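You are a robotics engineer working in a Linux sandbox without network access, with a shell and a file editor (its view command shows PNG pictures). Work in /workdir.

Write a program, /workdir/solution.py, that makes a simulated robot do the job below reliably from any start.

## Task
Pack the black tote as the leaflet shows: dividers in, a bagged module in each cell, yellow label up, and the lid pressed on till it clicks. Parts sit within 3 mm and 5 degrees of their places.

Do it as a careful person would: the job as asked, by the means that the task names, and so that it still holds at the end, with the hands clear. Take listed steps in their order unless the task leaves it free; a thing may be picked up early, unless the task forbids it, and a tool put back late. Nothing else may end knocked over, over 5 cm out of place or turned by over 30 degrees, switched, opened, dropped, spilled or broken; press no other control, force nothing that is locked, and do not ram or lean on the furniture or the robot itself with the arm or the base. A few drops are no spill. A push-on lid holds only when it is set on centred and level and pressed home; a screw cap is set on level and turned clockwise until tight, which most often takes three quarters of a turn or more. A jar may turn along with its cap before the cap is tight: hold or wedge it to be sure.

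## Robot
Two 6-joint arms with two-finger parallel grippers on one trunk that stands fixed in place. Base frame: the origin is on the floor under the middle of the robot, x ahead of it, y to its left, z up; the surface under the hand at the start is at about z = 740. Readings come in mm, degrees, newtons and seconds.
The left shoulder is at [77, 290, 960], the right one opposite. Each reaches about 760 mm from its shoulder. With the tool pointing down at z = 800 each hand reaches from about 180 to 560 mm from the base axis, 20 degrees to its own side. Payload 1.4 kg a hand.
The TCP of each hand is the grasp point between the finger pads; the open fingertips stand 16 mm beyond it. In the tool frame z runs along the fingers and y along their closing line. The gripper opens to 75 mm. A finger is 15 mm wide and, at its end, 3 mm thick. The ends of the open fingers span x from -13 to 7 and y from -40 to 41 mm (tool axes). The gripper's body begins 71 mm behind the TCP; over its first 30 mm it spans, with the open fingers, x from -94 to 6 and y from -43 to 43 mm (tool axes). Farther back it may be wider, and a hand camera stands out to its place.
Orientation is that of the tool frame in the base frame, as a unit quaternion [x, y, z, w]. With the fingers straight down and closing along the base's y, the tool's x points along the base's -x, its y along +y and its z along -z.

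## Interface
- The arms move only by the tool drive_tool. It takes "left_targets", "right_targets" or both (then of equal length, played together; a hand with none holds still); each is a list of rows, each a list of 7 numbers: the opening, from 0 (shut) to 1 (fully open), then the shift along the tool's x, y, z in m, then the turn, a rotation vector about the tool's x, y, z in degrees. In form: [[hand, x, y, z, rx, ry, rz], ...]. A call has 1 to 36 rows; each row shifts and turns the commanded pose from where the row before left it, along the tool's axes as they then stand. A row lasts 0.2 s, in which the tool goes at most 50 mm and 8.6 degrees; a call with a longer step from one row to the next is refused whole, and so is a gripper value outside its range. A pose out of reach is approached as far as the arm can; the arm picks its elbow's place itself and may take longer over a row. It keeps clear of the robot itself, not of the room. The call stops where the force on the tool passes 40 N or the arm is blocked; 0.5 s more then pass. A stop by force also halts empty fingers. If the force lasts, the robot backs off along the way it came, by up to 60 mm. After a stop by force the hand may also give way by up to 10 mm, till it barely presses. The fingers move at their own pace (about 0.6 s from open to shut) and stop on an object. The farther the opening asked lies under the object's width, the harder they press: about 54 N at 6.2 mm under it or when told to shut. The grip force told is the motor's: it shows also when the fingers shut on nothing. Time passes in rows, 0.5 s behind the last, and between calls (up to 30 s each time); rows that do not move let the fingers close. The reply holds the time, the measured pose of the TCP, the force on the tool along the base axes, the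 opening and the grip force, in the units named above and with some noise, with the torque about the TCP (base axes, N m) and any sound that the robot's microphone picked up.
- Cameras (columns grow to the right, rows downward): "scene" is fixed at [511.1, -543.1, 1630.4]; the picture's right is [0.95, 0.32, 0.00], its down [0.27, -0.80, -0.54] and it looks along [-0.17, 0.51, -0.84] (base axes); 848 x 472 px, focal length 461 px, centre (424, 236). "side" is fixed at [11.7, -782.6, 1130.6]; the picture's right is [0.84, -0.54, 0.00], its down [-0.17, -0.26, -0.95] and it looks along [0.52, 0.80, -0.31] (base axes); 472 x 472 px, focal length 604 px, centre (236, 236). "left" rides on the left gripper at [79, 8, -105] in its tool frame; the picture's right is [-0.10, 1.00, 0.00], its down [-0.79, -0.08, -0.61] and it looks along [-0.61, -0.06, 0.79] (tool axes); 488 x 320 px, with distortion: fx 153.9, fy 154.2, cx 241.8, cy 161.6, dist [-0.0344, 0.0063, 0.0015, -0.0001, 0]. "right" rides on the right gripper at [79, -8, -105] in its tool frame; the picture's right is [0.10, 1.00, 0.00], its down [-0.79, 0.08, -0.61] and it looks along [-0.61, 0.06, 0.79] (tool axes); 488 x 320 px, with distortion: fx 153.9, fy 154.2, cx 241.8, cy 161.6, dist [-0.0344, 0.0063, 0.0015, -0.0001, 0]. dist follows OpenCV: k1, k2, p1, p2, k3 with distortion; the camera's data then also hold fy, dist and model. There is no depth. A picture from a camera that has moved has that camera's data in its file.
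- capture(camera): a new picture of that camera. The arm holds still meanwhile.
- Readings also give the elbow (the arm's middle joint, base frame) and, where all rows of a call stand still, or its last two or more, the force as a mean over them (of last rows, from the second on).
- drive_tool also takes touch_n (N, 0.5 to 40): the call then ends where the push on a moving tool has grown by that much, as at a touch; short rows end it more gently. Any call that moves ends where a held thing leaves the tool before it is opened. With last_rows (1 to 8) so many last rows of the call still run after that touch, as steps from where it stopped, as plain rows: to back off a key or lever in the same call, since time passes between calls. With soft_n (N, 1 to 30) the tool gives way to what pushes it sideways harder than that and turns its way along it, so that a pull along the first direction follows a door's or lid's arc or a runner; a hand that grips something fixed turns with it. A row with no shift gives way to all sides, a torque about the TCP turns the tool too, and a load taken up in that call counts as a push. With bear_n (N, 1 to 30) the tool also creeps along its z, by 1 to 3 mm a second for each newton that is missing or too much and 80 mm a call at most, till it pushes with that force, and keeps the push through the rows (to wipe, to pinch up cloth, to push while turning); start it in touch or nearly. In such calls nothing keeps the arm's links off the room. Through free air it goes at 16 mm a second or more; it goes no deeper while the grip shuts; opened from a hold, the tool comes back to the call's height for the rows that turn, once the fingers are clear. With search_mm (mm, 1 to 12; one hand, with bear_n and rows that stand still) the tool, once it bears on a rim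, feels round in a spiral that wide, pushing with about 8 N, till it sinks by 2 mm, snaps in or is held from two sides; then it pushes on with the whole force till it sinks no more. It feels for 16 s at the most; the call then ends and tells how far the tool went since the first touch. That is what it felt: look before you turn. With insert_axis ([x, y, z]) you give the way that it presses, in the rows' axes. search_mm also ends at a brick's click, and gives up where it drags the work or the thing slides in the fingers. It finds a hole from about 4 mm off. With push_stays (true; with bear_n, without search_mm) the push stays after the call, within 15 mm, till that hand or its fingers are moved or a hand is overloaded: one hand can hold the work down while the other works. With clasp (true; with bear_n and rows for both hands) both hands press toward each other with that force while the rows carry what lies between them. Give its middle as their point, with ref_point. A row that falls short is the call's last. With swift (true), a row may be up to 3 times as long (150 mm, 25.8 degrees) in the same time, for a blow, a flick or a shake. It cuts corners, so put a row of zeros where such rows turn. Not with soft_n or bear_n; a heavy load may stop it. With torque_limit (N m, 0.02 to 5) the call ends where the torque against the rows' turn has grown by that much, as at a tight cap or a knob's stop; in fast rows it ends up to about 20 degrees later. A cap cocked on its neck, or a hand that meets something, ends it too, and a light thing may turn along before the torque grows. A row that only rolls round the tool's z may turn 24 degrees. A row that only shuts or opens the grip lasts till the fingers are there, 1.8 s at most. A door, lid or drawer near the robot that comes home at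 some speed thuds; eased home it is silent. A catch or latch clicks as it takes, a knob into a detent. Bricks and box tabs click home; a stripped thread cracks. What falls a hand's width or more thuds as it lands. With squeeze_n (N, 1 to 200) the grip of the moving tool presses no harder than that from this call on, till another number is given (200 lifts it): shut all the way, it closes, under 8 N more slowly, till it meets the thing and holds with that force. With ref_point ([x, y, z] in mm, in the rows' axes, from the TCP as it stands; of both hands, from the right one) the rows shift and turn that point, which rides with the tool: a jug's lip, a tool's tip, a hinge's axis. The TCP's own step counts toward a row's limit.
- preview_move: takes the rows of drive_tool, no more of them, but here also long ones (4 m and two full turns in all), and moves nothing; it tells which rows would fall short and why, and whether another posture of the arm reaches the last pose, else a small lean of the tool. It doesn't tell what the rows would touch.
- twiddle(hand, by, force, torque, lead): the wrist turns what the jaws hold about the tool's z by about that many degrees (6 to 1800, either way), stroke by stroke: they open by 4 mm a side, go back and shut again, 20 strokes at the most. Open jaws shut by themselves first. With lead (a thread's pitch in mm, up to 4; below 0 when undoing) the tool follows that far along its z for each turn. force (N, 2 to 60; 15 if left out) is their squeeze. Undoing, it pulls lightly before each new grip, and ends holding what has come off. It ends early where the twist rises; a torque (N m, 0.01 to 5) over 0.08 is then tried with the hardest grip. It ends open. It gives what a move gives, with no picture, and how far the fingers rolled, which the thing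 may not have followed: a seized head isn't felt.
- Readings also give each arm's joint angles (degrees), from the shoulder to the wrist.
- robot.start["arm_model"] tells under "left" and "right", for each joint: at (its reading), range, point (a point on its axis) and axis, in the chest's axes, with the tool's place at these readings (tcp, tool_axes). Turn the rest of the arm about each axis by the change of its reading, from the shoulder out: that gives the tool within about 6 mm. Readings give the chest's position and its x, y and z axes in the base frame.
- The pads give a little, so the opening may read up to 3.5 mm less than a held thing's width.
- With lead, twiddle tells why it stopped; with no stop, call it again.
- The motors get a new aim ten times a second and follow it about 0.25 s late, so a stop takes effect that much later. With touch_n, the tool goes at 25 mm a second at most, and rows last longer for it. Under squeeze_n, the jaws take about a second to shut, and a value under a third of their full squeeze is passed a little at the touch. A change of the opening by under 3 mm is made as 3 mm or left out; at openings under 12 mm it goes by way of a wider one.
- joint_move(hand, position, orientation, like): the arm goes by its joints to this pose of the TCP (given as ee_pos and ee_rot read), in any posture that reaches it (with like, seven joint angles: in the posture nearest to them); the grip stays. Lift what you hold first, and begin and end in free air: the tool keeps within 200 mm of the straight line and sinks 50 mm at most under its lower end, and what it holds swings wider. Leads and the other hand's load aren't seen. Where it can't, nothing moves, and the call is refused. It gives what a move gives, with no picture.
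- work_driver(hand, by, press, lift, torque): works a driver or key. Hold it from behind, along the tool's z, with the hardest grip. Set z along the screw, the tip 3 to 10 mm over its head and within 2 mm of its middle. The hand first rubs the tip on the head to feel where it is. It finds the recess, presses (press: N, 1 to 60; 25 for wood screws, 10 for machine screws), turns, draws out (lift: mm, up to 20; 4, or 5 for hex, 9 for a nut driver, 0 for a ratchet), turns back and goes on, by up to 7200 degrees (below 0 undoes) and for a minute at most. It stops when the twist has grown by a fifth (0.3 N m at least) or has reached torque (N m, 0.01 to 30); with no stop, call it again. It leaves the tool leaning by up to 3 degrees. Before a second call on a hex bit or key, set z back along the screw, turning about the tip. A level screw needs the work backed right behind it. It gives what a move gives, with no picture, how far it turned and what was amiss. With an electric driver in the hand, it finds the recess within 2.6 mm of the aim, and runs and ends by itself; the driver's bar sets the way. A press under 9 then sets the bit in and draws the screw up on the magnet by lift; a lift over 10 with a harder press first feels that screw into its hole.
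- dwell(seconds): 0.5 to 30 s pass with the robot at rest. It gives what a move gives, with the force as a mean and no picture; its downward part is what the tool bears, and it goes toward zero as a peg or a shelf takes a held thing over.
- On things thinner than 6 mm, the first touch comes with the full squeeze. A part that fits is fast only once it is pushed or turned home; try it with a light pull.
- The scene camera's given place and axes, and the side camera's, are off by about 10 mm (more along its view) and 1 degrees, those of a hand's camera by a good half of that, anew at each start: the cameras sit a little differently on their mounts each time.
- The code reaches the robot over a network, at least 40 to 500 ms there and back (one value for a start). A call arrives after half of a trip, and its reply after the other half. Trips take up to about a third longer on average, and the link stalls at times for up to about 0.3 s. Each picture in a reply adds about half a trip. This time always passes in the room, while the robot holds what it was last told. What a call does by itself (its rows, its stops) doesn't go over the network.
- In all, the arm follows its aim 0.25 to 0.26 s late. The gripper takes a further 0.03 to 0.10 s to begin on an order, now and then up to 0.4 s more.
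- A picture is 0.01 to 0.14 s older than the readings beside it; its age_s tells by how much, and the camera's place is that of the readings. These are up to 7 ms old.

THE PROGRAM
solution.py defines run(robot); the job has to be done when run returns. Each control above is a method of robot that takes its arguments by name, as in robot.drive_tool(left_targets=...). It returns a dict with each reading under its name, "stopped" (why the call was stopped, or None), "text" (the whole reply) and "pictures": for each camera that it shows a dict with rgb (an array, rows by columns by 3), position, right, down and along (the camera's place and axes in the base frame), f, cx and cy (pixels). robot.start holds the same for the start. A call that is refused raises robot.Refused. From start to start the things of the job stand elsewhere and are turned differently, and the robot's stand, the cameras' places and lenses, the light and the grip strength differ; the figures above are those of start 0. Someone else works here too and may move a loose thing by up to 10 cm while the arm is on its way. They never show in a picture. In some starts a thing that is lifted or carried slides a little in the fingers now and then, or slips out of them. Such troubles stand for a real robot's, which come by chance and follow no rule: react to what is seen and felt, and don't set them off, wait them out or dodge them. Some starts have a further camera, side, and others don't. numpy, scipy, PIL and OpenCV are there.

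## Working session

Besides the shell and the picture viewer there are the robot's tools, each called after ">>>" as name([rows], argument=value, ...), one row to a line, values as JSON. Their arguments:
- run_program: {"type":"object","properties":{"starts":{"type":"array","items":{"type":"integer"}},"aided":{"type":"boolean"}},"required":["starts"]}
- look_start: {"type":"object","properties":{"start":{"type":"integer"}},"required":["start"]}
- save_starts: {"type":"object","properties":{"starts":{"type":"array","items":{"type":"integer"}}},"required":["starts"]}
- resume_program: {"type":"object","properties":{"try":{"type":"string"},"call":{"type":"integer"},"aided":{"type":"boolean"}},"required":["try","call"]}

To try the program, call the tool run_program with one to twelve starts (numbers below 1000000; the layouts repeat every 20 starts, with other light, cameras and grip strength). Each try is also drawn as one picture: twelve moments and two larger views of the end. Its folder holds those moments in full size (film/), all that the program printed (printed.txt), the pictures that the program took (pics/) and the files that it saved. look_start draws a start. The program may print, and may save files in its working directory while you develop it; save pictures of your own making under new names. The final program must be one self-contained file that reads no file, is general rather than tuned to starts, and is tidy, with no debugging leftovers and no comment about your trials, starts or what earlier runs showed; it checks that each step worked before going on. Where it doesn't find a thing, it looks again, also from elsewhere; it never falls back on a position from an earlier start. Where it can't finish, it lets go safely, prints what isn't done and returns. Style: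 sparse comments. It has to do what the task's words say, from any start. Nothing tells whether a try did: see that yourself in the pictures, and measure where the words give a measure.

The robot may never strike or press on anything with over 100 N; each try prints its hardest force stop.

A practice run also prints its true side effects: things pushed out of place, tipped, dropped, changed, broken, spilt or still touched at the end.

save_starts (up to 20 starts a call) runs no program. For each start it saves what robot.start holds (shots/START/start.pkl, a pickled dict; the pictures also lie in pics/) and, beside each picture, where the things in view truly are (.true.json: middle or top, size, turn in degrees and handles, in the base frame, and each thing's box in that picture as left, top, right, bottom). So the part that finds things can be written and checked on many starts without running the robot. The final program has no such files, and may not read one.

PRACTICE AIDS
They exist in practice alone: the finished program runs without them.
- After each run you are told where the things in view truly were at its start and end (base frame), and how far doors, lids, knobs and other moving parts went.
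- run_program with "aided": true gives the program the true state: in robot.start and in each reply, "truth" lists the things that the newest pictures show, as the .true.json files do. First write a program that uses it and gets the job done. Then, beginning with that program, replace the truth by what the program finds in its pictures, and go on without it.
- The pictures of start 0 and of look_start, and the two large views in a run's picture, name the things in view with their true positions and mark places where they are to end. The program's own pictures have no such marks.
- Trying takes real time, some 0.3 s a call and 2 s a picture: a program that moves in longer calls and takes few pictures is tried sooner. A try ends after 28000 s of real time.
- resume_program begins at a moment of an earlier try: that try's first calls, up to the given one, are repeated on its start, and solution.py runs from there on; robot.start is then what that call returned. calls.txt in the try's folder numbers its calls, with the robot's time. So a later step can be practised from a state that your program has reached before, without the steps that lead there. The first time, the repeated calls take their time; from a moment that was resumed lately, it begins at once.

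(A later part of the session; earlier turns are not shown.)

```bash
cd /workdir && cat src/g_scene.py src/f_arm.py
```

```text
# ---------------------------------------------------------------- what is where

STANDING, LEANING, LOOSE = (1, 1, 0.2, 0.4, 0.1, 0.8), (1, 1, 0.2, 2.5, 0.1, 0.6), (1, 1, 1, 1, 1, 1)


class Part(Thing):
    """A thing to be packed: how deep, where along it and how hard it is gripped, how far it may drop into its seat, and its play there."""

    def __init__(self, name, solids, size, depth, offsets, squeeze, drop, play, **where):
        super().__init__(name, solids, **where)
        self.size, self.play = np.array(size, float), np.array(play, float)
        self.length, self.thickness, self.height = size
        self.depth, self.offsets, self.squeeze, self.drop = depth, offsets, squeeze, drop
        self.colour, self.middle = solids[0].colour, shift(z=self.height / 2)
        self.slots, self.last_seen = np.zeros((0, 3)), None

    @property
    def centre(self):
        return (self.T @ self.middle)[:3, 3]


class Scene:
    def __init__(self, robot):
        self.belief = Belief()
        self.arms = [Arm(robot, hand, self.belief) for hand in SIDE]
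        self.arms[0].other, self.arms[1].other = self.arms[::-1]
        self.nest = Thing('nest', NEST, leeway=np.zeros(6))
        self.tote = Thing('tote', TOTE, self.nest)
        self.lid = Part('lid', LID, (192, 12, 37), 20, (0,), 200, 0, (1, 1, 0.5, 0.5, 0.3, 1))
        self.card_holder, self.bag_holder = Thing('divider holder', CARD_HOLDER), Thing('bag holder', BAG_HOLDER)
        self.short, *self.longs = [
            Part(name, card(length), (length, 3, 52), 18, (0, -28, 28, -45, 45, -62, 62)[:count], 200, 2, (0.8, 0.4, 0.2, 0.5, 0.1, 0.25),
                 parent=self.card_holder, place=shift(0, y - 0.2, 6) @ turn(x=lean), leeway=LEANING)
            for name, length, count, y, lean in [('short divider', 119, 5, -54, 3.7)] + [('long divider', 177, 7, y, -3) for y in (-18, 18, 54)]]
        self.short.slots = corners((-31, 0, 31), (0,), (36, 44))
        for part in self.longs:
            part.slots = corners((0,), (0,), (6, 12, 18))
        self.modules = [Part('module', MODULE, (78, 21, 58), 12, (0, -13, 13, -25, 25), 40, 21, (1.5, 1.5, 0.2, 0.4, 0.2, 2),
                             parent=self.bag_holder, place=shift(x, y, 5), leeway=STANDING)
                        for x in (-52, 52) for y in (-81, -27, 27, 81)]
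        self.all = [self.nest, self.tote, self.lid, self.card_holder, self.short, *self.longs, self.bag_holder, *self.modules]
        self.colours = {self.lid: 'blue', self.nest: 'black', self.card_holder: 'card', self.bag_holder: 'bag'}

    @property
    def known(self):
        return [thing for thing in self.all if thing in self.belief.members]

    @property
    def top(self):
        """The height of the highest thing on the table."""
        standing = [thing for thing in self.known if not isinstance(thing.parent, Arm)]
        return max([RIM] + [apply(thing.T, solid.points)[:, 2].max() for thing in standing for solid in thing.solids[:2]])

    @property
    def surroundings(self):
        """The table, the leaflet behind the tote and the rack beside it."""
        return Thing(solids=SURROUNDINGS, place=shift(*self.nest.T[:3, 3]))

    def contents(self, base):
        inside = [thing for thing in self.all if thing.parent is base]
        return inside + [thing for holder in inside for thing in self.contents(holder)]

    def filled(self, part, place):
        """Whether a part like this one is known to be at a place."""
        return any(other.name == part.name and np.linalg.norm(other.centre - (place @ part.middle)[:3, 3]) < 10 for other in self.known)

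    def put(self, thing, parent, place, sigma):
        thing.parent, thing.place = parent, place
        self.belief.add(thing, sigma)

    def lodge(self, part, parent, place, leeway, doubt=1.0):
        if isinstance(part.parent, Arm):
            part.parent.held = None
        part.leeway, part.last_seen = np.array(leeway, float), None
        self.put(part, parent, place, doubt * part.leeway)

    def take(self, part, arm, grasp, width):
        """The fingers have shut on a part. It is free to slide along them; a thick one that was met askew may stay so."""
        x, _, z, roll, pitch, yaw = twist(inv(arm.T) @ part.T @ grasp)
        place, skew = pose((x, 0, z), (0, pitch, 0)) @ inv(grasp), 0.3 + np.hypot(roll, yaw) * min(width / 50, 0.5)
        self.lodge(part, arm, place, lever(shift(z=-10) @ place) * [2, 0.1, 2, skew, 2, skew])
        arm.held, arm.width = part, width

    def lose(self, part):
        self.lodge(part, None, part.T, LOOSE)
        part.last_seen = part.centre[:2]
        self.belief.drop(part)

    def forget(self, thing):
        for member in {thing, *self.contents(thing)} & set(self.belief.members):
            self.belief.drop(member)

    def fit(self, views, fitted, others=None):
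        fingers = [view.camera.parent.fingers for view in views]
        things = list(dict.fromkeys(fingers + fitted + (self.known if others is None else others)))
        return self.belief.fit([*zip(views, fingers), *itertools.product(views, fitted)], things)

    def correct(self, views):
        for view in views if self.known else ():
            self.belief.align(view, self.known)
        return self.belief.save(), self.fit(views, self.known)

    def read(self, views):
        """Corrects all known things by these pictures, except those that they do not bear out."""
        for thing in self.known:
            self.belief.fade(thing, 1.0, 0.15 * thing.leeway)
        start = self.belief.save()
        prior, found = self.correct(views)
        doubtful = [view for view in views if found[view][1] > 20 and share(found[view]) < 0.6]
        if doubtful:
            first = self.belief.save()
            self.belief.restore(start)
            for view in doubtful:
                self.belief.fade(view.camera.parent.sag, 1.0, 4 * Arm.SAG)
            wider, again = self.correct(views)
            log('doubt', *[(tuple(found[view]), tuple(again[view])) for view in doubtful])  # dev
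            if sum(share(again[view]) - share(found[view]) for view in doubtful) > 0.1:
                prior, found = wider, again
            else:
                self.belief.restore(first)
        for part in [arm.held for arm in self.arms if arm.held]:
            unmoved, slid = self.belief.save(), self.slid(views, part, 14 if share(found[part]) > 0.4 else 36)
            if np.abs(twist(inv(part.place) @ slid)).max() > 1.5:
                before = part.place  # dev
                self.belief.restore(prior)
                self.put(part, part.parent, slid, part.leeway)
                wider, again = self.belief.save(), self.fit(views, self.known)
                met, shown = again[part] - found[part]
                if min(met, 2 * met - shown) > 7 + 0.07 * found[part][1]:
                    log('slid', twist(inv(before) @ part.place), tuple(found[part]), tuple(again[part]))  # dev
                    prior, found = wider, again
                else:
                    self.belief.restore(unmoved)
        sound = [thing for thing in self.known if share(found[thing]) > 0.3]
        if any(found[thing][0] > 5 for thing in self.known if thing not in sound):
            self.belief.restore(prior)
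            found.update(self.fit(views, sound))
        return found

    def slid(self, views, part, span):
        """The place between the fingers that suits a held part best."""
        place, axes, guesses = part.place, part.parent.T[:3, :3], []
        steps, far = np.arange(-span, span + 0.1, 1 if span < 20 else 1.5), np.arange(span, 0.4 * part.length)
        shifts = np.vstack([corners(steps, (0,), steps) @ axes.T, np.outer(np.r_[far, -far], part.T[:3, 0])])
        for angle in (0, *[sign * size for size in (2, 4, 7, 10, 14, 18, 22, 27, 32, 38, 44, 50) if size < 2 * span for sign in (1, -1)]):
            part.place = turn(y=angle) @ place
            score, best = best_shift(views, part, self.known, shifts, 1.5)
            guesses.append((score - 0.001 * abs(angle), shift(*best @ axes) @ part.place))
        part.place = place
        return max(guesses, key=lambda guess: guess[0])[1]

    def landed(self, views, part):
        """Finds a part, which may have settled anywhere in its play, near its assumed place in the tote."""
        axes, marks = part.T[:3, :3], Thing('', part.solids[1:], part)  # labels and cut edges blur least into the dark
        if part in self.modules:
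            shifts, doubt = corners((0,), np.arange(-4, 4.1, 0.5), (0,)), part.play
        else:
            shifts, doubt = corners((0,), (0,), np.arange(9)), np.maximum(part.play, (0, 0, 1.5, 0, 0.7, 0))
        self.put(part, self.tote, part.place @ shift(*best_shift(views, marks, self.known, shifts @ axes.T, 1.5)[1] @ axes), doubt)
        return self.fit(views, self.known)

    def retrieve(self, views, part, spot, span):
        """Looks for a part that may lie in any way, in kept views from several sides. Tells whether it was found."""
        others, outcomes = self.known, []
        for view in views:
            self.belief.add(view.camera, 1.5 * Arm.SAG)
        saved = self.belief.save()
        for place in stray_poses(views, part, [self.surroundings, *others], spot, span):
            for _ in range(2):
                self.put(part, None, place, 5 * part.leeway)
                (met, shown), place = self.belief.fit([(view, part) for view in views], [part, *others])[part], part.T
                self.belief.restore(saved)
            slots = sum(np.sum(1 - view.sample(view.maps['card'], view.project(apply(place, part.slots)), 1.0)) for view in views)
            log('lying', part.name, met, shown, slots, part.centre, part.T[2, :3])  # dev
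            possible = part.centre[2] > TABLE - 4 and (part is not self.lid or place[2, 2] > 0) and not self.filled(part, place)
            if possible and met > max(50, 0.5 * shown):
                outcomes.append((shown - 2 * met - 4 * slots, place))
        for view in views:
            self.belief.drop(view.camera)
        if outcomes:
            self.lay(part, min(outcomes, key=cheapest)[1])
        return bool(outcomes)

    def lay(self, part, place):
        """Enters a loose part. One that seems to lie nearly flat on a free patch of the table does so exactly."""
        flat, points = squared(place @ part.middle) @ inv(part.middle), skin(part.solids[0], 100)[0]
        drop, upright = apply(flat, points)[:, 2].min() - TABLE, np.abs(flat[2, :3]).round()
        if np.abs(place[2, :3]).max() > 0.99 and drop < 7 and clearance(apply(shift(z=1.5 - drop) @ flat, points), self.known) > -1:
            self.lodge(part, None, shift(z=-drop) @ flat, np.r_[1 - upright, upright], 2)
        else:
            self.lodge(part, None, place, LOOSE, 2)

    def grouped(self, base):
        """A thing and all that stands in it, as one."""
        return Thing('', base.solids + [solid for thing in self.contents(base) for solid in moved(thing.solids, inv(base.T) @ thing.T)], base)

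    def displaced(self, view, base):
        """Whether a thing suits a picture best farther from its assumed place than an arm's errors account for."""
        group, steps = self.grouped(base), np.arange(-105, 106, 3)
        others = [thing for thing in self.known if base not in (thing, thing.parent)]
        return np.linalg.norm(best_shift([view], group, [group, *others], corners(steps, steps, (0,)), 4.5)[1]) > 13

    def search(self, view, base, yaws=np.arange(0, 360, 7.5)):
        """Looks for a thing, with all that stands in it, anywhere in a picture. Gives its likeliest spot, if any."""
        group, inside, others, colour = self.grouped(base), self.contents(base), self.known, self.colours[base]
        points = np.vstack([solid.points for solid in group.solids if solid.colour == colour])
        middle, radius = points.mean(0), np.sqrt(points[:, :2].var(0).sum())
        spots = patches(view, colour, TABLE + middle[2], max(40, 0.75 * radius), others, 2)
        steps, saved, guesses, outcomes = np.arange(-55, 56, 5), self.belief.save(), [], []
        for spot in spots:
            for yaw in yaws:
                base.place = shift(*spot) @ turn(z=yaw) @ shift(*-middle)
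                score, best = best_shift([view], group, [group, *others], corners(steps, steps, (0,)), 5)
                guesses.append((score, shift(*best) @ base.place))
            if max(guess[0] for guess in guesses) > 0.5:
                break
        for _, place in sorted(guesses, key=lambda guess: -guess[0])[:4]:
            self.put(base, None, place, [20, 20, 0, 0, 0, 6])
            found = self.fit([view], [group], others)[group]
            filled = overlap(view, group, [group], colour)[0]
            framed = (np.abs(view.project(apply(base.T, points)) - view.size / 2) < view.size / 2).all(1).mean()
            outcomes.append((filled * found[0] / (found[1] + 15), framed, apply(base.T, middle), self.belief.save()))
            self.belief.restore(saved)
        if not outcomes:
            return None
        score, framed, spot, state = max(outcomes, key=lambda outcome: outcome[0])
        log('search', base.name, score, framed, spot)  # dev
        if score > 0.45 and framed > 0.95:
            self.belief.restore(state)
            if base is self.nest and base.T[1, 0] < 0:
                self.put(base, None, base.place @ turn(z=180), [10, 10, 0, 0, 0, 3])
            for thing in inside:
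                self.belief.add(thing, 0.7 * thing.leeway)
        return spot if score > 0.2 else None


# ---------------------------------------------------------------- arms

class Offsets:
    """What the joints truly have beyond their readings."""

    def __init__(self):
        self.place = np.zeros(6)

    def nudge(self, step):
        self.place = self.place + step


class Arm:
    """Moves a tool to true poses, by way of what has been learnt of its readings' errors."""

    SAG = np.array([1.6, 1.6, 1.6, 0.4, 0.4, 0.4])
    PLAY = np.array([0.4, 0.4, 0.3, 0.08, 0.08, 0.08])

    def __init__(self, robot, hand, belief):
        self.robot, self.hand, self.side, self.belief = robot, hand, SIDE[hand], belief
        self.offsets, self.sag, self.camera = Offsets(), Thing(), Thing(parent=self)
        self.fingers = Thing('fingers', parent=self)
        self.nominal = shift(60, 300 * self.side, 960)
        self.shoulder, self.slack = Thing(place=self.nominal), np.zeros(6)
        self.opening, self.held, self.width, self.other, self.clicked = 1.0, None, 0, None, False
        belief.add(self.shoulder, [7, 5, 6, 0.5, 1.4, 0.5])
        belief.add(self.offsets, [1.0, 1.5, 1.0, 2.3, 1.6, 2.6])
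        belief.add(self.sag, self.SAG)
        belief.add(self.camera, [4, 4, 6, 0.5, 0.5, 0.5])
        self.q = self.angles(robot.start)
        self.note(robot.start)
        self.aimed = self.read
        self.mount = self.camera.place = inv(self.read) @ camera_pose(robot.start['pictures'][hand])
        self.gains = white_balance(robot.start['pictures'][hand])

    def angles(self, reply):
        return np.delete(reply[self.hand + '_joint angles'], 2)

    def note(self, reply):
        self.reply = reply  # dev
        self.read = pose(reply[self.hand + '_ee_pos'], Rotation.from_quat(reply[self.hand + '_ee_rot']).as_matrix())
        self.gap = reply[self.hand + '_finger_gap']
        self.force = np.array(reply[self.hand + '_force'])
        travel = np.linalg.norm(self.angles(reply) - self.q)
        self.slack[0] = np.clip(self.slack[0] - (self.angles(reply) - self.q)[0], -0.11, 0.11)
        self.q = self.angles(reply)
        if travel > 0.15:
            kept = np.exp(-travel / 120)
            self.sag.place = pose(*(kept * twist(self.sag.place)).reshape(2, 3))
            self.belief.fade(self.sag, kept, np.hypot(self.SAG * np.sqrt(1 - kept ** 2), self.PLAY))
        self.bare, self.solved = inv(forward(self.side, self.q)[0]), None
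        self.fingers.solids = finger_pair(self.gap)

    @property
    def T(self):
        if self.solved is not self.offsets.place:
            self.solved = self.offsets.place
            self.chain, self.jacobian = forward(self.side, self.q + self.solved + self.slack)
        return self.shoulder.place @ inv(self.nominal) @ self.read @ self.bare @ self.chain @ self.sag.place

    def joints_for(self, T):
        T = self.nominal @ inv(self.shoulder.place) @ T @ inv(self.sag.place)
        return inverse(self.side, T) - self.offsets.place - self.slack

    def margin(self, T):
        return leeway_of(self.joints_for(T))

    def lowest(self, T):
        """The height of the lowest corner of the hand and of what it holds."""
        points = [solid.points for solid in self.fingers.solids + CAMERA + PALM]
        if self.held:
            points.append(apply(self.held.place, self.held.solids[0].points))
        return apply(T, np.vstack(points))[:, 2].min()

    def reading_for(self, T):
        return self.read @ self.bare @ forward(self.side, self.joints_for(T))[0]

    def drive(self, poses, gain=(0.4, 0.4, 0.2), **options):
        """Plays these readings as rows. Tells why the arm stopped early, if it did.

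        Friction leaves the arm a little off its aim; the gain is the share of that which the next move makes up for.
        """
        steps = [twist(inv(a) @ b) for a, b in zip([self.aimed, *poses], poses)]
        rows = [[float(v) for v in (self.opening, *step[:3] / 1000, *step[3:])] for step in steps]
        elbow = self.q[2]
        for first in range(0, len(rows), 36):
            reply = self.robot.drive_tool(**{self.hand + '_targets': rows[first:first + 36]}, **options)
            self.note(reply)
            self.clicked |= bool(re.search('heard:.*(snap|click)', reply['text']))
            stop = reply['stopped'] or 'out of reach' in reply['text']
            if stop:
                break
        # to and from a stretched arm, the hand takes longer to get where it is read
        if min(elbow, self.q[2]) < 50 and abs(elbow - self.q[2]) > 5:
            self.rest(1)
        end = self.read if stop else poses[-1]
        self.aimed = shift(*gain * (self.read - end)[:3, 3]) @ end @ turn(*gain[0] * twist(inv(end) @ self.read)[3:])
        return stop

    @property
    def behind(self):
        """How far the hand is kept above its aim."""
        return self.read[2, 3] - self.aimed[2, 3]

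    def drawn_in(self, reading, margin):
        """A reading, moved toward the shoulder to keep the joints from their limits; where that is no help, the wrist gives."""
        heading = np.radians(-self.side * inverse(self.side, reading)[0])
        options = np.repeat(reading[None], 200, 0)
        options[:, :2, 3] -= np.arange(200)[:, None] * [np.cos(heading), np.sin(heading)]
        q = inverse(self.side, options)
        best = q[np.argmax(np.minimum(leeway_of(q), margin) - 0.05 * np.arange(200))]
        return forward(self.side, np.clip(best, LOW + margin, HIGH - margin))[0]

    def path(self, goals, step, least):
        """Straight lines for the grasp point, as far as the joints allow; nothing dips while the wrist turns."""
        poses = [self.aimed]
        for goal in goals:
            start, end = poses[-1], self.drawn_in(self.reading_for(goal), least)
            q0, q1 = inverse(self.side, start), inverse(self.side, end)
            a, b = forward(self.side, q0)[0], forward(self.side, q1)[0]
            floor, margin = min(self.lowest(start), self.lowest(end)), np.clip(min(leeway_of(q0), leeway_of(q1)) - 1, least, 9)
            count = 1
            for _ in range(12):
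                line = []
                for s in np.arange(1, count + 1) / count:
                    slip = (1 - s) * twist(inv(a) @ start)[3:] + s * twist(inv(b) @ end)[3:]
                    T = forward(self.side, q0 + s * (q1 - q0))[0] @ turn(*slip)
                    T[:3, 3] = (1 - s) * start[:3, 3] + s * end[:3, 3]
                    line.append(self.drawn_in(shift(z=max(0, floor - self.lowest(T))) @ T, margin))
                moves = np.array([twist(inv(u) @ v) for u, v in zip([start, *line], line)])
                excess = (np.linalg.norm(moves.reshape(-1, 2, 3), axis=2) / [step, min(8, step / 3)]).max()
                if excess <= 1:
                    break
                count = min(int(count * excess) + 1, 150)
            poses += line
        return poses[1:]

    def go(self, *goals, step=40, rest=0, margin=0.5, **options):
        poses = self.path(goals, step, margin)
        return self.drive(poses + poses[-1:] * max(rest, len(poses) > 4), **options)

    def settle(self, goal, within):
        """Takes out what friction has left of the way to a pose, without leaning on anything. Gives the distance left."""
        pushed = 0
        for _ in range(5):
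            miss = twist(inv(self.T) @ goal)
            pushed += max(0, miss[2])
            if np.linalg.norm(miss * [1, 1, 0.6, 1.5, 1.5, 1.5]) < within or pushed > 25 or self.go(goal, step=20, gain=(0.6, 0.6, 0.6)):
                break
        return np.linalg.norm((self.T - goal)[:3, 3])

    def grip(self, gap, **options):
        self.opening = gap / 75
        self.drive([self.aimed] * 2, gain=(0, 0, 0), **options)

    @property
    def grip_now(self):
        return Grip(inv(self.held.place), self.width)

    def holds(self, width):
        return abs(self.gap - width + 0.8) < 1.7 + 0.03 * width

    def picture(self):
        return self.masked(View(self.robot.capture(camera=self.hand)['pictures'][self.hand], self.camera))

    def rest(self, seconds=0.5):
        """Lets both arms come to rest, and takes their readings."""
        reply = self.robot.dwell(seconds=seconds)
        self.note(reply)
        self.other.note(reply)

    def masked(self, view):
        view.hidden = {key: np.zeros(view.rgb.shape[:2], np.float32) for key in (False, True)}
        view.hide(PALM, self.T, 3, in_hand=True)
        view.hide(self.fingers.solids, self.T, 2)
        view.hide(self.other.fingers.solids + PALM + CAMERA, self.other.T, 3, in_hand=True)
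        if self.held:
            view.hide(self.held.solids, self.held.T, 4)
        return view

    def find_fingers(self, views):
        """Learns from the fingers' outline, before any backgrounds, how the camera sits on the hand."""
        self.camera.place = self.mount
        across, axes = np.arange(-12, 12.1, 2), self.camera.T[:3, :3]
        shifts = corners(across, across, np.arange(-27, 27.1, 3)) @ axes.T
        best = best_shift([self.masked(view) for view in views], self.fingers, [self.fingers], shifts, 1.5)[1]
        self.camera.place = self.mount @ shift(*-best @ axes)
        self.belief.add(self.camera, [2, 2, 4, 0.5, 0.5, 0.5])
        found = self.belief.fit([(self.masked(view), self.fingers) for view in views], [self.fingers])
        log('fingers', tuple(found[self.fingers]), twist(inv(self.mount) @ self.camera.place))  # dev
        return share(found[self.fingers]) > 0.55
```

```bash
cd /workdir && cat dev/drops2.py && python3 dev/drops2.py 2>&1 | tail -40
```

```text
"""Errors at release against the hand's pitch: est - true, along the direction in which the hand points."""
import sys; sys.path.insert(0,'/workdir/dev')
from lib import *
rows=[]
for key in sys.argv[1:]:
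    run=key.rstrip('/').split('/')[-1]
    try: F=Fake(run); TR=pickle.load(open(f'/workdir/runs/{run}/trace.pkl','rb'))
    except Exception as e: print(run,e); continue
    for i,(a,b) in enumerate(zip(TR,TR[1:])):
        held=[x for x in a['things'] if x[2] and x[0]>8]
        if not held or any(x[2] for x in b['things']): continue
        k=held[0][0]; hand=held[0][2]
        def true(n):
            tr=F.L[n][1].get('truth',[]); T=[x for x in b['things'] if x[0]==k]
            m=[x for x in tr if 'module' in x['name']]; t=[x for x in tr if 'black tote' in x['name']]
            if not m or not t or not T: return None
            x=min(m,key=lambda x:np.linalg.norm((x['centre']-T[0][1][:3,3])[:2])); return np.r_[np.array(x['centre'])-t[0]['centre'],x.get('tilt',0)]
        def est(t):
            g=lambda k:[x for x in t['things'] if x[0]==k][0]
            tt=g(1)[1]; d=apply(inv(tt)@g(k)[1],[0,0,29]); s=np.sign(tt[1,0]); return np.array([-s*d[1],s*d[0]]),g(k)[3]
        opens=[n for n in range(a['call'],b['call']) if F.L[n][0][0]=='drive_tool' and F.L[n][0][1].get(hand+'_targets',[[0]])[0][0]>0.1]
        if not opens or true(opens[0]-1) is None or true(opens[0]+1) is None or true(a['call']) is None and true(a['call']-1) is None: continue
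        t0=true(a['call']) if true(a['call']) is not None else true(a['call']-1)
        t1,t2=true(opens[0]-1),true(opens[0]+1); seat=np.array([(np.floor(t2[0]/31)+.5)*31,44.5*np.sign(t2[1])])
        r=[r for n,r in F.L[:opens[0]] if 'left_ee_pos' in r][-1]; T=read_pose(r,hand)
        s=np.sign(-T[1,0]*T[2,2]*-1+1e-9)  # camera side along y
        cam=np.sign(T[1,0]); pitch=np.degrees(np.arcsin(-T[2,0]))
        sg=np.array([1,cam])
        rows.append(np.r_[int(run[:3]),int(run.split('start')[1]),SIDE[hand],pitch,r[hand+'_joint angles'][3],seat,(est(a)[0]-t0[:2])*sg,(t1[:2]-seat)*sg,(t2[:2]-t1[:2])*sg,(t2[:2]-seat)*sg,t1[2]+1,t1[3]])
R=np.array(rows); np.save('tmp/drops2.npy',R); np.set_printoptions(precision=1,threshold=99999)
print('run start side pitch elbow seat2 | esterr2 atrelease2 drop2 end2 h tilt')
for lo,hi in (-90,-25),(-25,-5),(-5,15),(15,30),(30,46),(46,70),(70,95):
    m=(R[:,3]>=lo)&(R[:,3]<hi)&(R[:,4]>38)
    if m.sum(): print(lo,hi,m.sum(),'mean',R[m,7:].mean(0),'std',R[m,7:].std(0))
print(R[(R[:,3]>40)|(R[:,4]<38)])
run start side pitch elbow seat2 | esterr2 atrelease2 drop2 end2 h tilt
Traceback (most recent call last):
  File "/workdir/dev/drops2.py", line 33, in <module>
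    m=(R[:,3]>=lo)&(R[:,3]<hi)&(R[:,4]>38)
       ~^^^^^
IndexError: too many indices for array: array is 1-dimensional, but 2 were indexed
```

```bash
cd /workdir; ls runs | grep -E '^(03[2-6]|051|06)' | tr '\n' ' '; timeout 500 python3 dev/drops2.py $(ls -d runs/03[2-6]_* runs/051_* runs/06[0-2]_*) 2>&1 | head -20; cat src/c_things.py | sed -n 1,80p
```

```text
032_start66 032_start69 032_start74 032_start77 032_start88 032_start97 033_start43 033_start44 033_start50 033_start52 034_start53 034_start55 034_start58 034_start61 035_start61 036_start53 036_start56 036_start61 036_start63 051_start401 051_start403 051_start404 060_start437 061_start449 061_start457 062_start446 062_start448 062_start454 062_start466 062_start469 062_start477 062_start489 062_start497 062_start509 062_start517 062_start537 062_start557 run start side pitch elbow seat2 | esterr2 atrelease2 drop2 end2 h tilt
-90 -25 17 mean [ 0.3  0.1 -0.3 -0.4  0.   0.1 -0.3 -0.3 23.   0.5] std [0.5 0.4 0.6 0.6 0.8 0.4 0.9 0.6 6.8 0.5]
-25 -5 22 mean [ 0.1  0.2 -0.1 -0.   0.  -0.  -0.1 -0.1 17.3  0.7] std [0.5 0.5 0.6 0.5 0.5 0.4 0.9 0.5 5.2 0.5]
-5 15 44 mean [ 0.1  0.  -0.1 -0.1 -0.  -0.2 -0.2 -0.3 18.8  0.4] std [0.3 0.5 0.5 0.7 0.5 0.5 0.6 0.8 5.8 0.5]
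15 30 25 mean [ 0.2  0.1 -0.3  0.   0.  -0.1 -0.3 -0.1 16.7  0.2] std [0.5 0.7 0.5 0.8 0.4 0.3 0.7 0.8 5.5 0.4]
30 46 36 mean [ 0.1 -0.2 -0.1 -0.1  0.  -0.1 -0.  -0.2 19.4  0.3] std [0.5 0.6 0.6 0.8 0.7 0.5 0.8 0.8 5.8 0.5]
46 70 42 mean [ 0.3 -0.  -0.3  0.2 -0.1  0.1 -0.4  0.4 20.3  0.4] std [0.5 0.6 0.6 0.9 0.6 0.5 0.8 1.  5.4 0.6]
70 95 8 mean [ 0.1 -0.3 -0.1  0.2  0.1  0.5  0.   0.8 21.   1.5] std [1.  0.7 0.9 1.  0.3 0.9 0.9 0.4 6.  0.5]
[[ 32.   66.    1.   67.8  62.9  46.5  44.5   0.2   0.1  -0.5   0.5   0.    0.   -0.5   0.5  24.    0. ]
 [ 32.   66.   -1.   52.3  49.1  15.5  44.5  -0.2   0.1   0.5   0.5   0.   -0.    0.5   0.5  11.    0. ]
 [ 32.   66.   -1.   45.7  54.6 -15.5  44.5   0.3   0.2  -0.5  -0.5   0.   -0.   -0.5  -0.5  15.    1. ]
 [ 32.   66.   -1.   45.1  54.6  15.5 -44.5   0.5  -0.4  -0.5   0.5   0.   -1.   -0.5  -0.5  16.    1. ]
 [ 32.   69.    1.   44.2  36.3  46.5  44.5  -0.5  -0.1   0.5   0.5  -1.    0.   -0.5   0.5  30.    1. ]
 [ 32.   69.   -1.  -38.8  33.5  15.5  44.5   0.1  -0.2   0.5  -0.5   0.    0.    0.5  -0.5  27.    0. ]
 [ 32.   69.   -1.   49.8  55.2 -15.5  44.5   0.5  -0.   -0.5  -0.5   0.   -0.   -0.5  -0.5  13.    0. ]
 [ 32.   69.   -1.   42.5  58.5 -46.5  44.5   0.3  -0.1  -0.5  -0.5  -1.   -1.   -1.5  -1.5  24.    1. ]
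 [ 32.   69.   -1.   65.6  41.5  46.5 -44.5   0.8  -0.4  -0.5   1.5   0.   -0.   -0.5   1.5  24.    0. ]
 [ 32.   69.   -1.   49.9  51.6  15.5 -44.5   0.5   0.   -0.5   0.5  -1.   -1.   -1.5  -0.5  11.    1. ]
 [ 32.   74.   -1.   49.9  42.5  46.5  44.5   0.6   0.7  -0.5  -0.5  -1.   -0.   -1.5  -0.5  27.    0. ]
 [ 32.   77.   -1.   56.1  32.6  46.5  44.5  -0.3   0.4  -3.5  -1.5   5.   -0.    1.5  -1.5  26.    7. ]


def clearance(points, things):
    gaps = [100]
    for thing in things:
        local = apply(inv(thing.T), points)
        gaps += [solid.distance(local).min() for solid in thing.solids if solid.opaque]
    return min(gaps)


def moved(solids, T):
    return [Solid(apply(T, s.points), s.colour, s.outline, s.opaque) for s in solids]


def card(length):
    points = np.vstack([corners(length / 2, 1.5, (22, 52)), corners(length / 2 - 3.5, 1.5, (0,))])
    return [Solid(points, 'card'), box(length / 2, 1.5, (51.99, 52.05), 'card top')]


def bagged_module(radius=4.3):
    cut = 0.29 * radius
    insets = [*itertools.permutations((0, radius, radius)), *itertools.permutations((cut, cut, radius))]
    points = np.vstack([corners(39 - a, 10.5 - b, (c, 58 - c)) for a, b, c in set(insets)])
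    labels = [box(21.9, 5.35, (57.99, 58.05), 'label')] + [box(22, (10.49 * s, 10.55 * s), (38.8, 51.4), 'label') for s in (1, -1)]
    return [Solid(points, 'bag')] + labels


@functools.lru_cache(64)
def finger_pair(gap):
    # z, thickness, back edge's x, inner face's y
    sections = [(16, 2.6, -3.2, 0), (4.6, 5.3, -13, -0.2), (-8.8, 7.4, -25.4, 0.5), (-42.8, 21.3, -57.5, 3), (-52, 24, -94, 3), (-68, 27, -94, 3)]
    solids = []
    for side in (1, -1):
        rings = [corners((back, 6.7), side * (gap / 2 + np.array([inner, thick])), (z,)) for z, thick, back, inner in sections]
        solids += [Solid(np.vstack(pair), 'finger', outline=k < 3) for k, pair in enumerate(zip(rings, rings[1:]))]
    return solids


# Origins lie in the middle of the underside, with x along the length.
FLOOR, CARD_TOP, RIB_TOP, RIM = TABLE + np.array([7, 59, 62, 71])
TOTE = ([rounded_box(92.3, 63.3, (18, 70.6), 3.8, 'black', opaque=False), box(42.4, (63.49, 63.55), (33, 49), 'label')]
        + [box((89.5 * s, 92.2 * s), 60.5, (3, 70.5), 'black', outline=False) for s in (1, -1)]
        + [box(89.5, (60.5 * s, 63.2 * s), (3, 70.5), 'black', outline=False) for s in (1, -1)]
        + [box(89.5, 60.5, (3, 6.5), 'black', outline=False)])
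NEST = [box(108.2, 79, (0, 3), 'grey')]
LID = [box(96, 67, (0, 12), 'blue'), box(30, 6, (12, 37), 'blue', outline=False)]
CARD_HOLDER = [box(70, 74, (0, 6), 'grey')] + [box((36 * s, 50 * s), 62, (6, 22), 'grey', outline=False) for s in (1, -1)]
BAG_HOLDER = [box(101, 101, (0, 5), 'black')] + [box(95, (y - 14, y + 14), (5, 15), 'black', outline=False) for y in (-81, -27, 27, 81)]
MODULE = bagged_module()
PALM = [box((-94, 9), 52, (-105, -62), 'finger'), box((-80, -8), 36, (-200, -100), 'finger')]
CAMERA = [box((62, 98), 26, (-125, -88), 'finger')]
SURROUNDINGS = [box(900, 900, (-100, 0), ''), box(500, (-700, -510), (0, 900), ''),
                Solid(np.vstack([corners((110, 400), 330, (0,)), corners((205, 400), 330, (265,))]), '')]
```

```bash
cd /workdir && python3 -c "
import numpy as np
np.set_printoptions(precision=1,threshold=99999,suppress=True,linewidth=200)
R=np.load('tmp/drops2.npy'); print(len(R))
print('run start side pitch elbow seat2 | esterr2 atrelease2 drop2 end2 h tilt')
print(R[(np.abs(R[:,13])>2.2)|(np.abs(R[:,11])>1.5)])
for lo,hi in (0,14),(14,18),(18,23),(23,26),(26,29),(29,40):
    m=(R[:,15]>=lo)&(R[:,15]<hi)&(R[:,16]<3); print(lo,hi,m.sum(),R[m,11].mean().round(2),R[m,11].std().round(2), (np.abs(R[m,11])>1.5).sum())
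for lo,hi in (0,33),(33,38),(38,45),(45,55),(55,70),(70,140):
    m=(R[:,4]>=lo)&(R[:,4]<hi)&(R[:,16]<3); print('elbow',lo,hi,m.sum(),R[m,11].mean().round(2),R[m,11].std().round(2), (np.abs(R[m,11])>1.5).sum(), R[m,13].std().round(2))
"; for s in 489 497 509; do echo == $s; grep -E "release|opened|PLACED|SETBACK" runs/062_start$s/printed.txt | grep -v divider | tail -32 | cut -c1-200; done
```

```text
216
run start side pitch elbow seat2 | esterr2 atrelease2 drop2 end2 h tilt
[[ 32.   77.   -1.   56.1  32.6  46.5  44.5  -0.3   0.4  -3.5  -1.5   5.   -0.    1.5  -1.5  26.    7. ]
 [ 32.   77.   -1.   55.8  34.5  46.5 -44.5  -0.1  -0.3  -3.5   0.5   5.   -0.    1.5   0.5  18.    6. ]
 [ 32.   97.   -1.   56.3  32.8  46.5  44.5  -0.1  -0.8  -3.5   0.5   6.   -0.    2.5   0.5  30.    7. ]
 [ 32.   97.   -1.   55.7  33.2  46.5 -44.5  -0.6  -0.3  -2.5   0.5   2.   -0.   -0.5   0.5  16.    6. ]
 [ 62.  489.   -1.   41.   52.1 -46.5  44.5  -1.2  -0.2   1.5  -0.5   2.   -0.    3.5  -0.5  29.    1. ]
 [ 62.  497.    1.   80.3  35.5  46.5  44.5  -0.8  -0.9   0.5   1.5   3.    0.    3.5   1.5  26.    2. ]
 [ 62.  497.   -1.   56.5  34.8  46.5 -44.5  -0.   -0.1  -3.5   0.5   3.   -0.   -0.5   0.5  17.    5. ]
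 [ 62.  509.   -1.  -38.3  34.1  15.5  44.5  -0.9   0.1   1.5  -0.5   2.   -1.    3.5  -1.5  27.    1. ]
 [ 62.  509.   -1.   65.8  41.9  46.5 -44.5   0.8  -0.5  -0.5   0.5  -2.   -0.   -2.5   0.5  26.    2. ]
 [ 62.  517.   -1.  -29.9  49.3 -15.5  44.5   0.8   0.4  -0.5  -0.5   2.    1.    1.5   0.5  17.    0. ]
 [ 62.  517.   -1.   56.1  35.2  46.5 -44.5   0.1  -0.1  -3.5   0.5   4.   -0.    0.5   0.5  16.    6. ]
 [ 62.  537.   -1.   56.8  34.1  46.5 -44.5  -0.   -0.3  -3.5   0.5   3.    1.   -0.5   1.5  17.    6. ]
 [ 62.  557.   -1.   56.4  33.1  46.5 -44.5   1.1  -0.2  -4.5   0.5   3.   -0.   -1.5   0.5  17.    5. ]]
0 14 37 -0.03 0.43 0
14 18 66 0.05 0.61 1
18 23 21 0.0 0.53 0
23 26 24 -0.21 0.5 0
26 29 44 0.11 0.8 3
29 40 15 0.2 0.75 1
elbow 0 33 1 1.0 0.0 0 0.0
elbow 33 38 11 0.55 1.08 2 1.3
elbow 38 45 13 -0.31 0.72 1 0.92
elbow 45 55 101 0.07 0.6 2 0.85
elbow 55 70 44 -0.09 0.51 0 0.6
elbow 70 140 37 -0.03 0.49 0 0.72
== 489
== 497
== 509
```

```bash
cd /workdir && ls runs/062_start489; head -c 1500 runs/062_start489/printed.txt; cat dev/rec.py | head -60
```

```text
calls.txt
film
film.png
log.pkl
log.txt
pics
printed.txt
snaps.pkl
solution.py
trace.pkl
the module does not go in; trying again
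The tote is packed and its lid has clicked.


class Recorder:
    def __init__(self, robot):
        self.robot, self.start, self.Refused = robot, robot.start, robot.Refused
        self.log, self.base = [('start', robot.start)], 0

    def __getattr__(self, name):
        def call(**kw):
            reply = getattr(self.robot, name)(**kw)
            self.log.append(((name, kw), reply))
            if name != 'capture':
                extra = [l for l in reply['text'].split('\n') if not l.startswith(('t:', 'left_', 'right_', 'chest', 'stops so far')) and 'joints allow' not in l]
                if extra: log('   TEXT', len(self.log) - 1, ' | '.join(extra)[:300])
            return reply
        return call

    def save(self):
        import pickle
        pickle.dump(self.log, open('log.pkl', 'wb'))
        pickle.dump(TRACE, open('trace.pkl', 'wb'))
        open('log.txt', 'w').write('\n'.join(LINES) + '\n')


LINES, TRACE = [], []


def log(*a):
    f = lambda x: '[' + ' '.join('%.1f' % v for v in x) + ']' if isinstance(x, np.ndarray) else '%.2f' % x if isinstance(x, (float, np.floating)) else '(' + ','.join(f(v) for v in x) + ')' if isinstance(x, tuple) else str(x)
    LINES.append('p%d ' % (len(TRACE) - 1) + ' '.join(f(x) for x in a))


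def trace(job, found, again=False):
    sc = job.scene
    if again: del TRACE[-len(job.views):]
    for k, view in enumerate(job.views):
        arm = view.camera.parent
        TRACE.append(dict(call=len(job.robot.log) - len(job.views) + k, hand=arm.hand,
                          arms={a.hand: (a.camera.place, a.offsets.place, a.sag.place, a.shoulder.place, a.slack.copy()) for a in sc.arms},
                          things=[(sc.all.index(t), t.T, getattr(t.parent, 'hand', None), tuple(map(int, found[t]))) for t in sc.known]))


SNAPS = {}


def registry(sc):
    return sc.all + [x for a in sc.arms for x in (a, a.shoulder, a.offsets, a.sag, a.camera)] + [None]


def snapshot(job):
    import pickle
    sc = job.scene; R = registry(sc)
    reply = job.robot.dwell(seconds=0.5)
    for a in sc.arms: a.note(reply)
    n = job.robot.base + len(job.robot.log) - 1
    SNAPS[n] = dict(things={i: (x.place, R.index(x.parent) if hasattr(x, 'parent') else None, getattr(x, 'leeway', None)) for i, x in enumerate(R) if hasattr(x, 'place')},
                    members=[R.index(m) for m in sc.belief.members], cov=sc.belief.cov.copy(), watcher=R.index(job.watcher), t=reply['t'],
                    arms=[(a.opening, R.index(a.held), a.slack.copy(), a.aimed, a.width) for a in sc.arms], seen={i: x.last_seen for i, x in enumerate(R) if hasattr(x, 'last_seen')})
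    log('SNAP', n, reply['t'])
    pickle.dump(SNAPS, open('snaps.pkl', 'wb'))
```

```bash
cd /workdir && echo == 489; grep -n -E "release|opened|PLACED|SETBACK|plan" runs/062_start489/log.txt | cut -c1-220 | sed -n 17,50p; awk '/SETBACK/{print NR}' runs/062_start489/log.txt
```

```text
== 489
142:p47 plan module 16.89 (left,[13.0 0.0 61.5],[0.0 30.0 0.0])
171:p59 release 773.50 [0.1 -0.4 25.0 0.2 -0.1 -0.1] [3.2 -1.2 -0.3] 7.29
172:p59 opened 24.40 [-0.3 -1.8 29.0 -0.0 0.0 -0.1]
173:p61 PLACED module (118,123) [0.3 1.2 0.0 -0.1 0.0 0.5]
175:p61 plan module 12.96 (right,[-25.0 0.0 60.3],[-61.6 0.0 169.1])
194:p67 SETBACK the module does not go in
195:p67 plan module 25.01 (right,[-24.5 -0.0 59.2],[-61.2 -0.1 169.2]) (left,[32.0 -0.0 58.9],[118.1 -0.0 135.8])
200:p73 plan module 0.00 (left,[30.7 -0.0 59.7],[118.3 -0.0 135.6])
232:p83 release 774.50 [0.2 0.3 28.6 0.0 0.1 -0.0] [-0.9 -0.1 0.7] 9.76
233:p83 opened 24.10 [0.3 0.2 28.7 -0.1 -0.1 -0.0]
234:p85 PLACED module (34,35) [0.6 -0.4 0.0 0.1 0.0 -0.2]
236:p85 plan module 3.99 (right,[-25.0 0.0 61.4],[0.0 -50.0 0.0])
270:p97 release 762.50 [-0.2 -0.0 14.7 0.0 -0.0 0.0] [-1.5 -0.8 -1.0] 7.51
271:p97 opened 24.10 [0.2 -1.0 16.0 -0.1 -0.1 0.1]
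272:p99 PLACED module (58,60) [0.1 -0.3 0.1 0.0 0.0 0.1]
274:p99 plan module 2.00 (right,[0.0 0.0 62.3],[0.0 -43.0 0.0])
296:p109 release 776.50 [-0.0 -0.3 28.9 -0.1 0.2 0.1] [-0.1 0.5 1.0] 8.23
297:p109 opened 24.40 [-0.1 -1.1 26.1 -0.2 0.0 -0.1]
298:p111 PLACED module (66,79) [0.6 -2.7 0.0 0.1 0.0 -0.3]
300:p111 plan module 6.88 (right,[13.0 0.0 58.6],[0.0 -66.0 0.0])
332:p121 release 773.50 [-0.1 -0.0 24.6 0.0 0.1 0.1] [-0.3 0.3 -1.2] 6.41
333:p121 opened 24.10 [0.2 -0.4 25.6 -0.1 -0.1 -0.1]
334:p123 PLACED module (52,53) [-0.6 -0.3 0.0 -0.0 -0.0 -0.0]
336:p123 plan module 3.62 (right,[-25.0 0.0 61.4],[0.0 -50.0 0.0])
373:p135 release 762.50 [-0.4 0.1 14.5 -0.0 0.2 0.4] [-1.1 0.0 -0.1] 7.15
374:p135 opened 24.10 [-0.8 1.1 11.0 0.0 0.1 0.1]
375:p137 PLACED module (56,57) [0.2 -1.2 0.1 0.0 0.0 -0.3]
377:p137 plan module 2.37 (right,[13.0 -0.0 62.1],[-31.3 0.0 177.3])
408:p149 release 761.50 [-0.5 0.3 13.7 -0.0 0.2 -0.2] [-0.4 -0.2 0.2] 7.21
409:p149 opened 24.40 [0.4 0.2 14.9 0.1 0.1 0.1]
410:p151 PLACED module (81,97) [-0.9 0.7 0.0 -0.0 -0.0 -0.0]
412:p151 plan module 3.07 (right,[13.0 0.0 62.0],[0.0 -0.0 0.0])
435:p161 release 774.50 [0.0 0.2 27.1 -0.0 0.0 -0.2] [0.5 -0.1 0.8] 8.14
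436:p161 opened 24.10 [1.1 -0.8 23.8 -0.3 -0.1 -0.2]
194
```

```bash
cd /workdir && echo == 509; grep -n -E "release|opened|PLACED|SETBACK|plan" runs/062_start509/log.txt | cut -c1-220 | sed -n 17,60p
```

```text
== 509
137:p45 plan module 16.89 (left,[-13.0 0.0 61.5],[-46.6 0.0 173.9])
169:p57 release 775.50 [0.2 0.8 28.8 0.1 0.1 -0.0] [-2.5 0.1 -0.3] 8.83
170:p57 opened 24.40 [0.3 0.9 28.9 0.1 0.2 -0.0]
171:p59 PLACED module (94,112) [1.0 0.7 0.1 0.0 0.0 -0.1]
173:p59 plan module 18.26 (right,[25.0 0.0 60.3],[0.0 40.0 0.0])
197:p69 release 774.50 [0.3 0.7 27.4 0.3 0.2 -0.1] [-1.0 0.2 0.0] 3.67
198:p69 opened 24.40 [0.4 1.1 27.9 0.3 0.3 -0.1]
199:p71 PLACED module (74,81) [0.8 3.2 0.1 -0.2 0.0 0.8]
201:p71 plan module 3.68 (right,[25.0 -0.0 61.4],[76.1 -0.0 163.1])
227:p81 release 762.50 [-0.3 0.3 14.9 0.1 -0.1 -0.1] [-0.2 0.0 0.3] 7.70
228:p81 opened 23.90 [-0.1 0.4 14.6 0.1 -0.1 -0.1]
229:p83 PLACED module (55,57) [-0.2 0.4 0.1 -0.1 -0.0 -0.2]
231:p83 plan module 2.47 (right,[13.0 -0.0 62.3],[66.0 -0.0 167.5])
264:p95 release 772.50 [-0.3 0.7 24.2 0.1 -0.3 -0.1] [0.6 0.9 -0.3] 6.76
265:p95 opened 23.90 [-0.5 0.6 24.1 0.2 -0.3 -0.0]
266:p97 PLACED module (51,53) [-0.8 0.5 0.0 -0.0 -0.0 0.0]
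268:p97 plan module 9.28 (right,[-13.0 0.0 58.6],[98.0 -0.0 151.0])
293:p107 release 773.50 [-0.6 0.2 25.7 -0.1 0.1 -0.0] [-1.8 0.0 0.1] 8.06
294:p107 opened 24.20 [-0.3 1.6 27.6 -0.1 0.1 -0.0]
295:p109 PLACED module (46,62) [-0.4 -2.3 -0.0 0.0 0.0 -0.3]
297:p109 plan module 4.19 (right,[25.0 -0.0 61.4],[76.1 -0.0 163.1])
323:p119 release 763.50 [0.2 0.0 16.4 -0.1 0.2 -0.0] [-0.2 -0.3 0.8] 6.20
324:p119 opened 24.20 [-0.1 -1.3 14.6 -0.1 0.2 0.1]
325:p121 PLACED module (52,52) [-0.9 -0.2 0.1 0.0 -0.0 -0.5]
327:p121 plan module 2.37 (right,[-13.0 0.0 62.1],[0.0 20.0 0.0])
363:p133 release 762.50 [0.3 -0.4 16.1 0.0 -0.1 -0.1] [-0.3 0.6 -0.1] 8.55
364:p133 opened 24.40 [-0.2 0.5 16.5 0.2 0.1 -0.2]
365:p135 PLACED module (79,95) [0.5 -0.0 0.0 -0.0 0.0 -0.1]
367:p135 plan module 2.10 (right,[-25.0 0.0 62.3],[0.0 10.0 0.0])
389:p145 release 771.50 [-0.1 0.2 25.3 0.0 0.1 -0.2] [-0.2 0.7 0.0] 9.78
390:p145 opened 24.20 [0.0 0.2 25.2 0.0 0.1 -0.2]
391:p147 PLACED module (64,66) [0.1 0.9 0.0 -0.1 0.0 0.2]
393:p147 plan lid 0.96 (left,[0.0 0.0 34.3],[43.5 -0.0 174.7])
```

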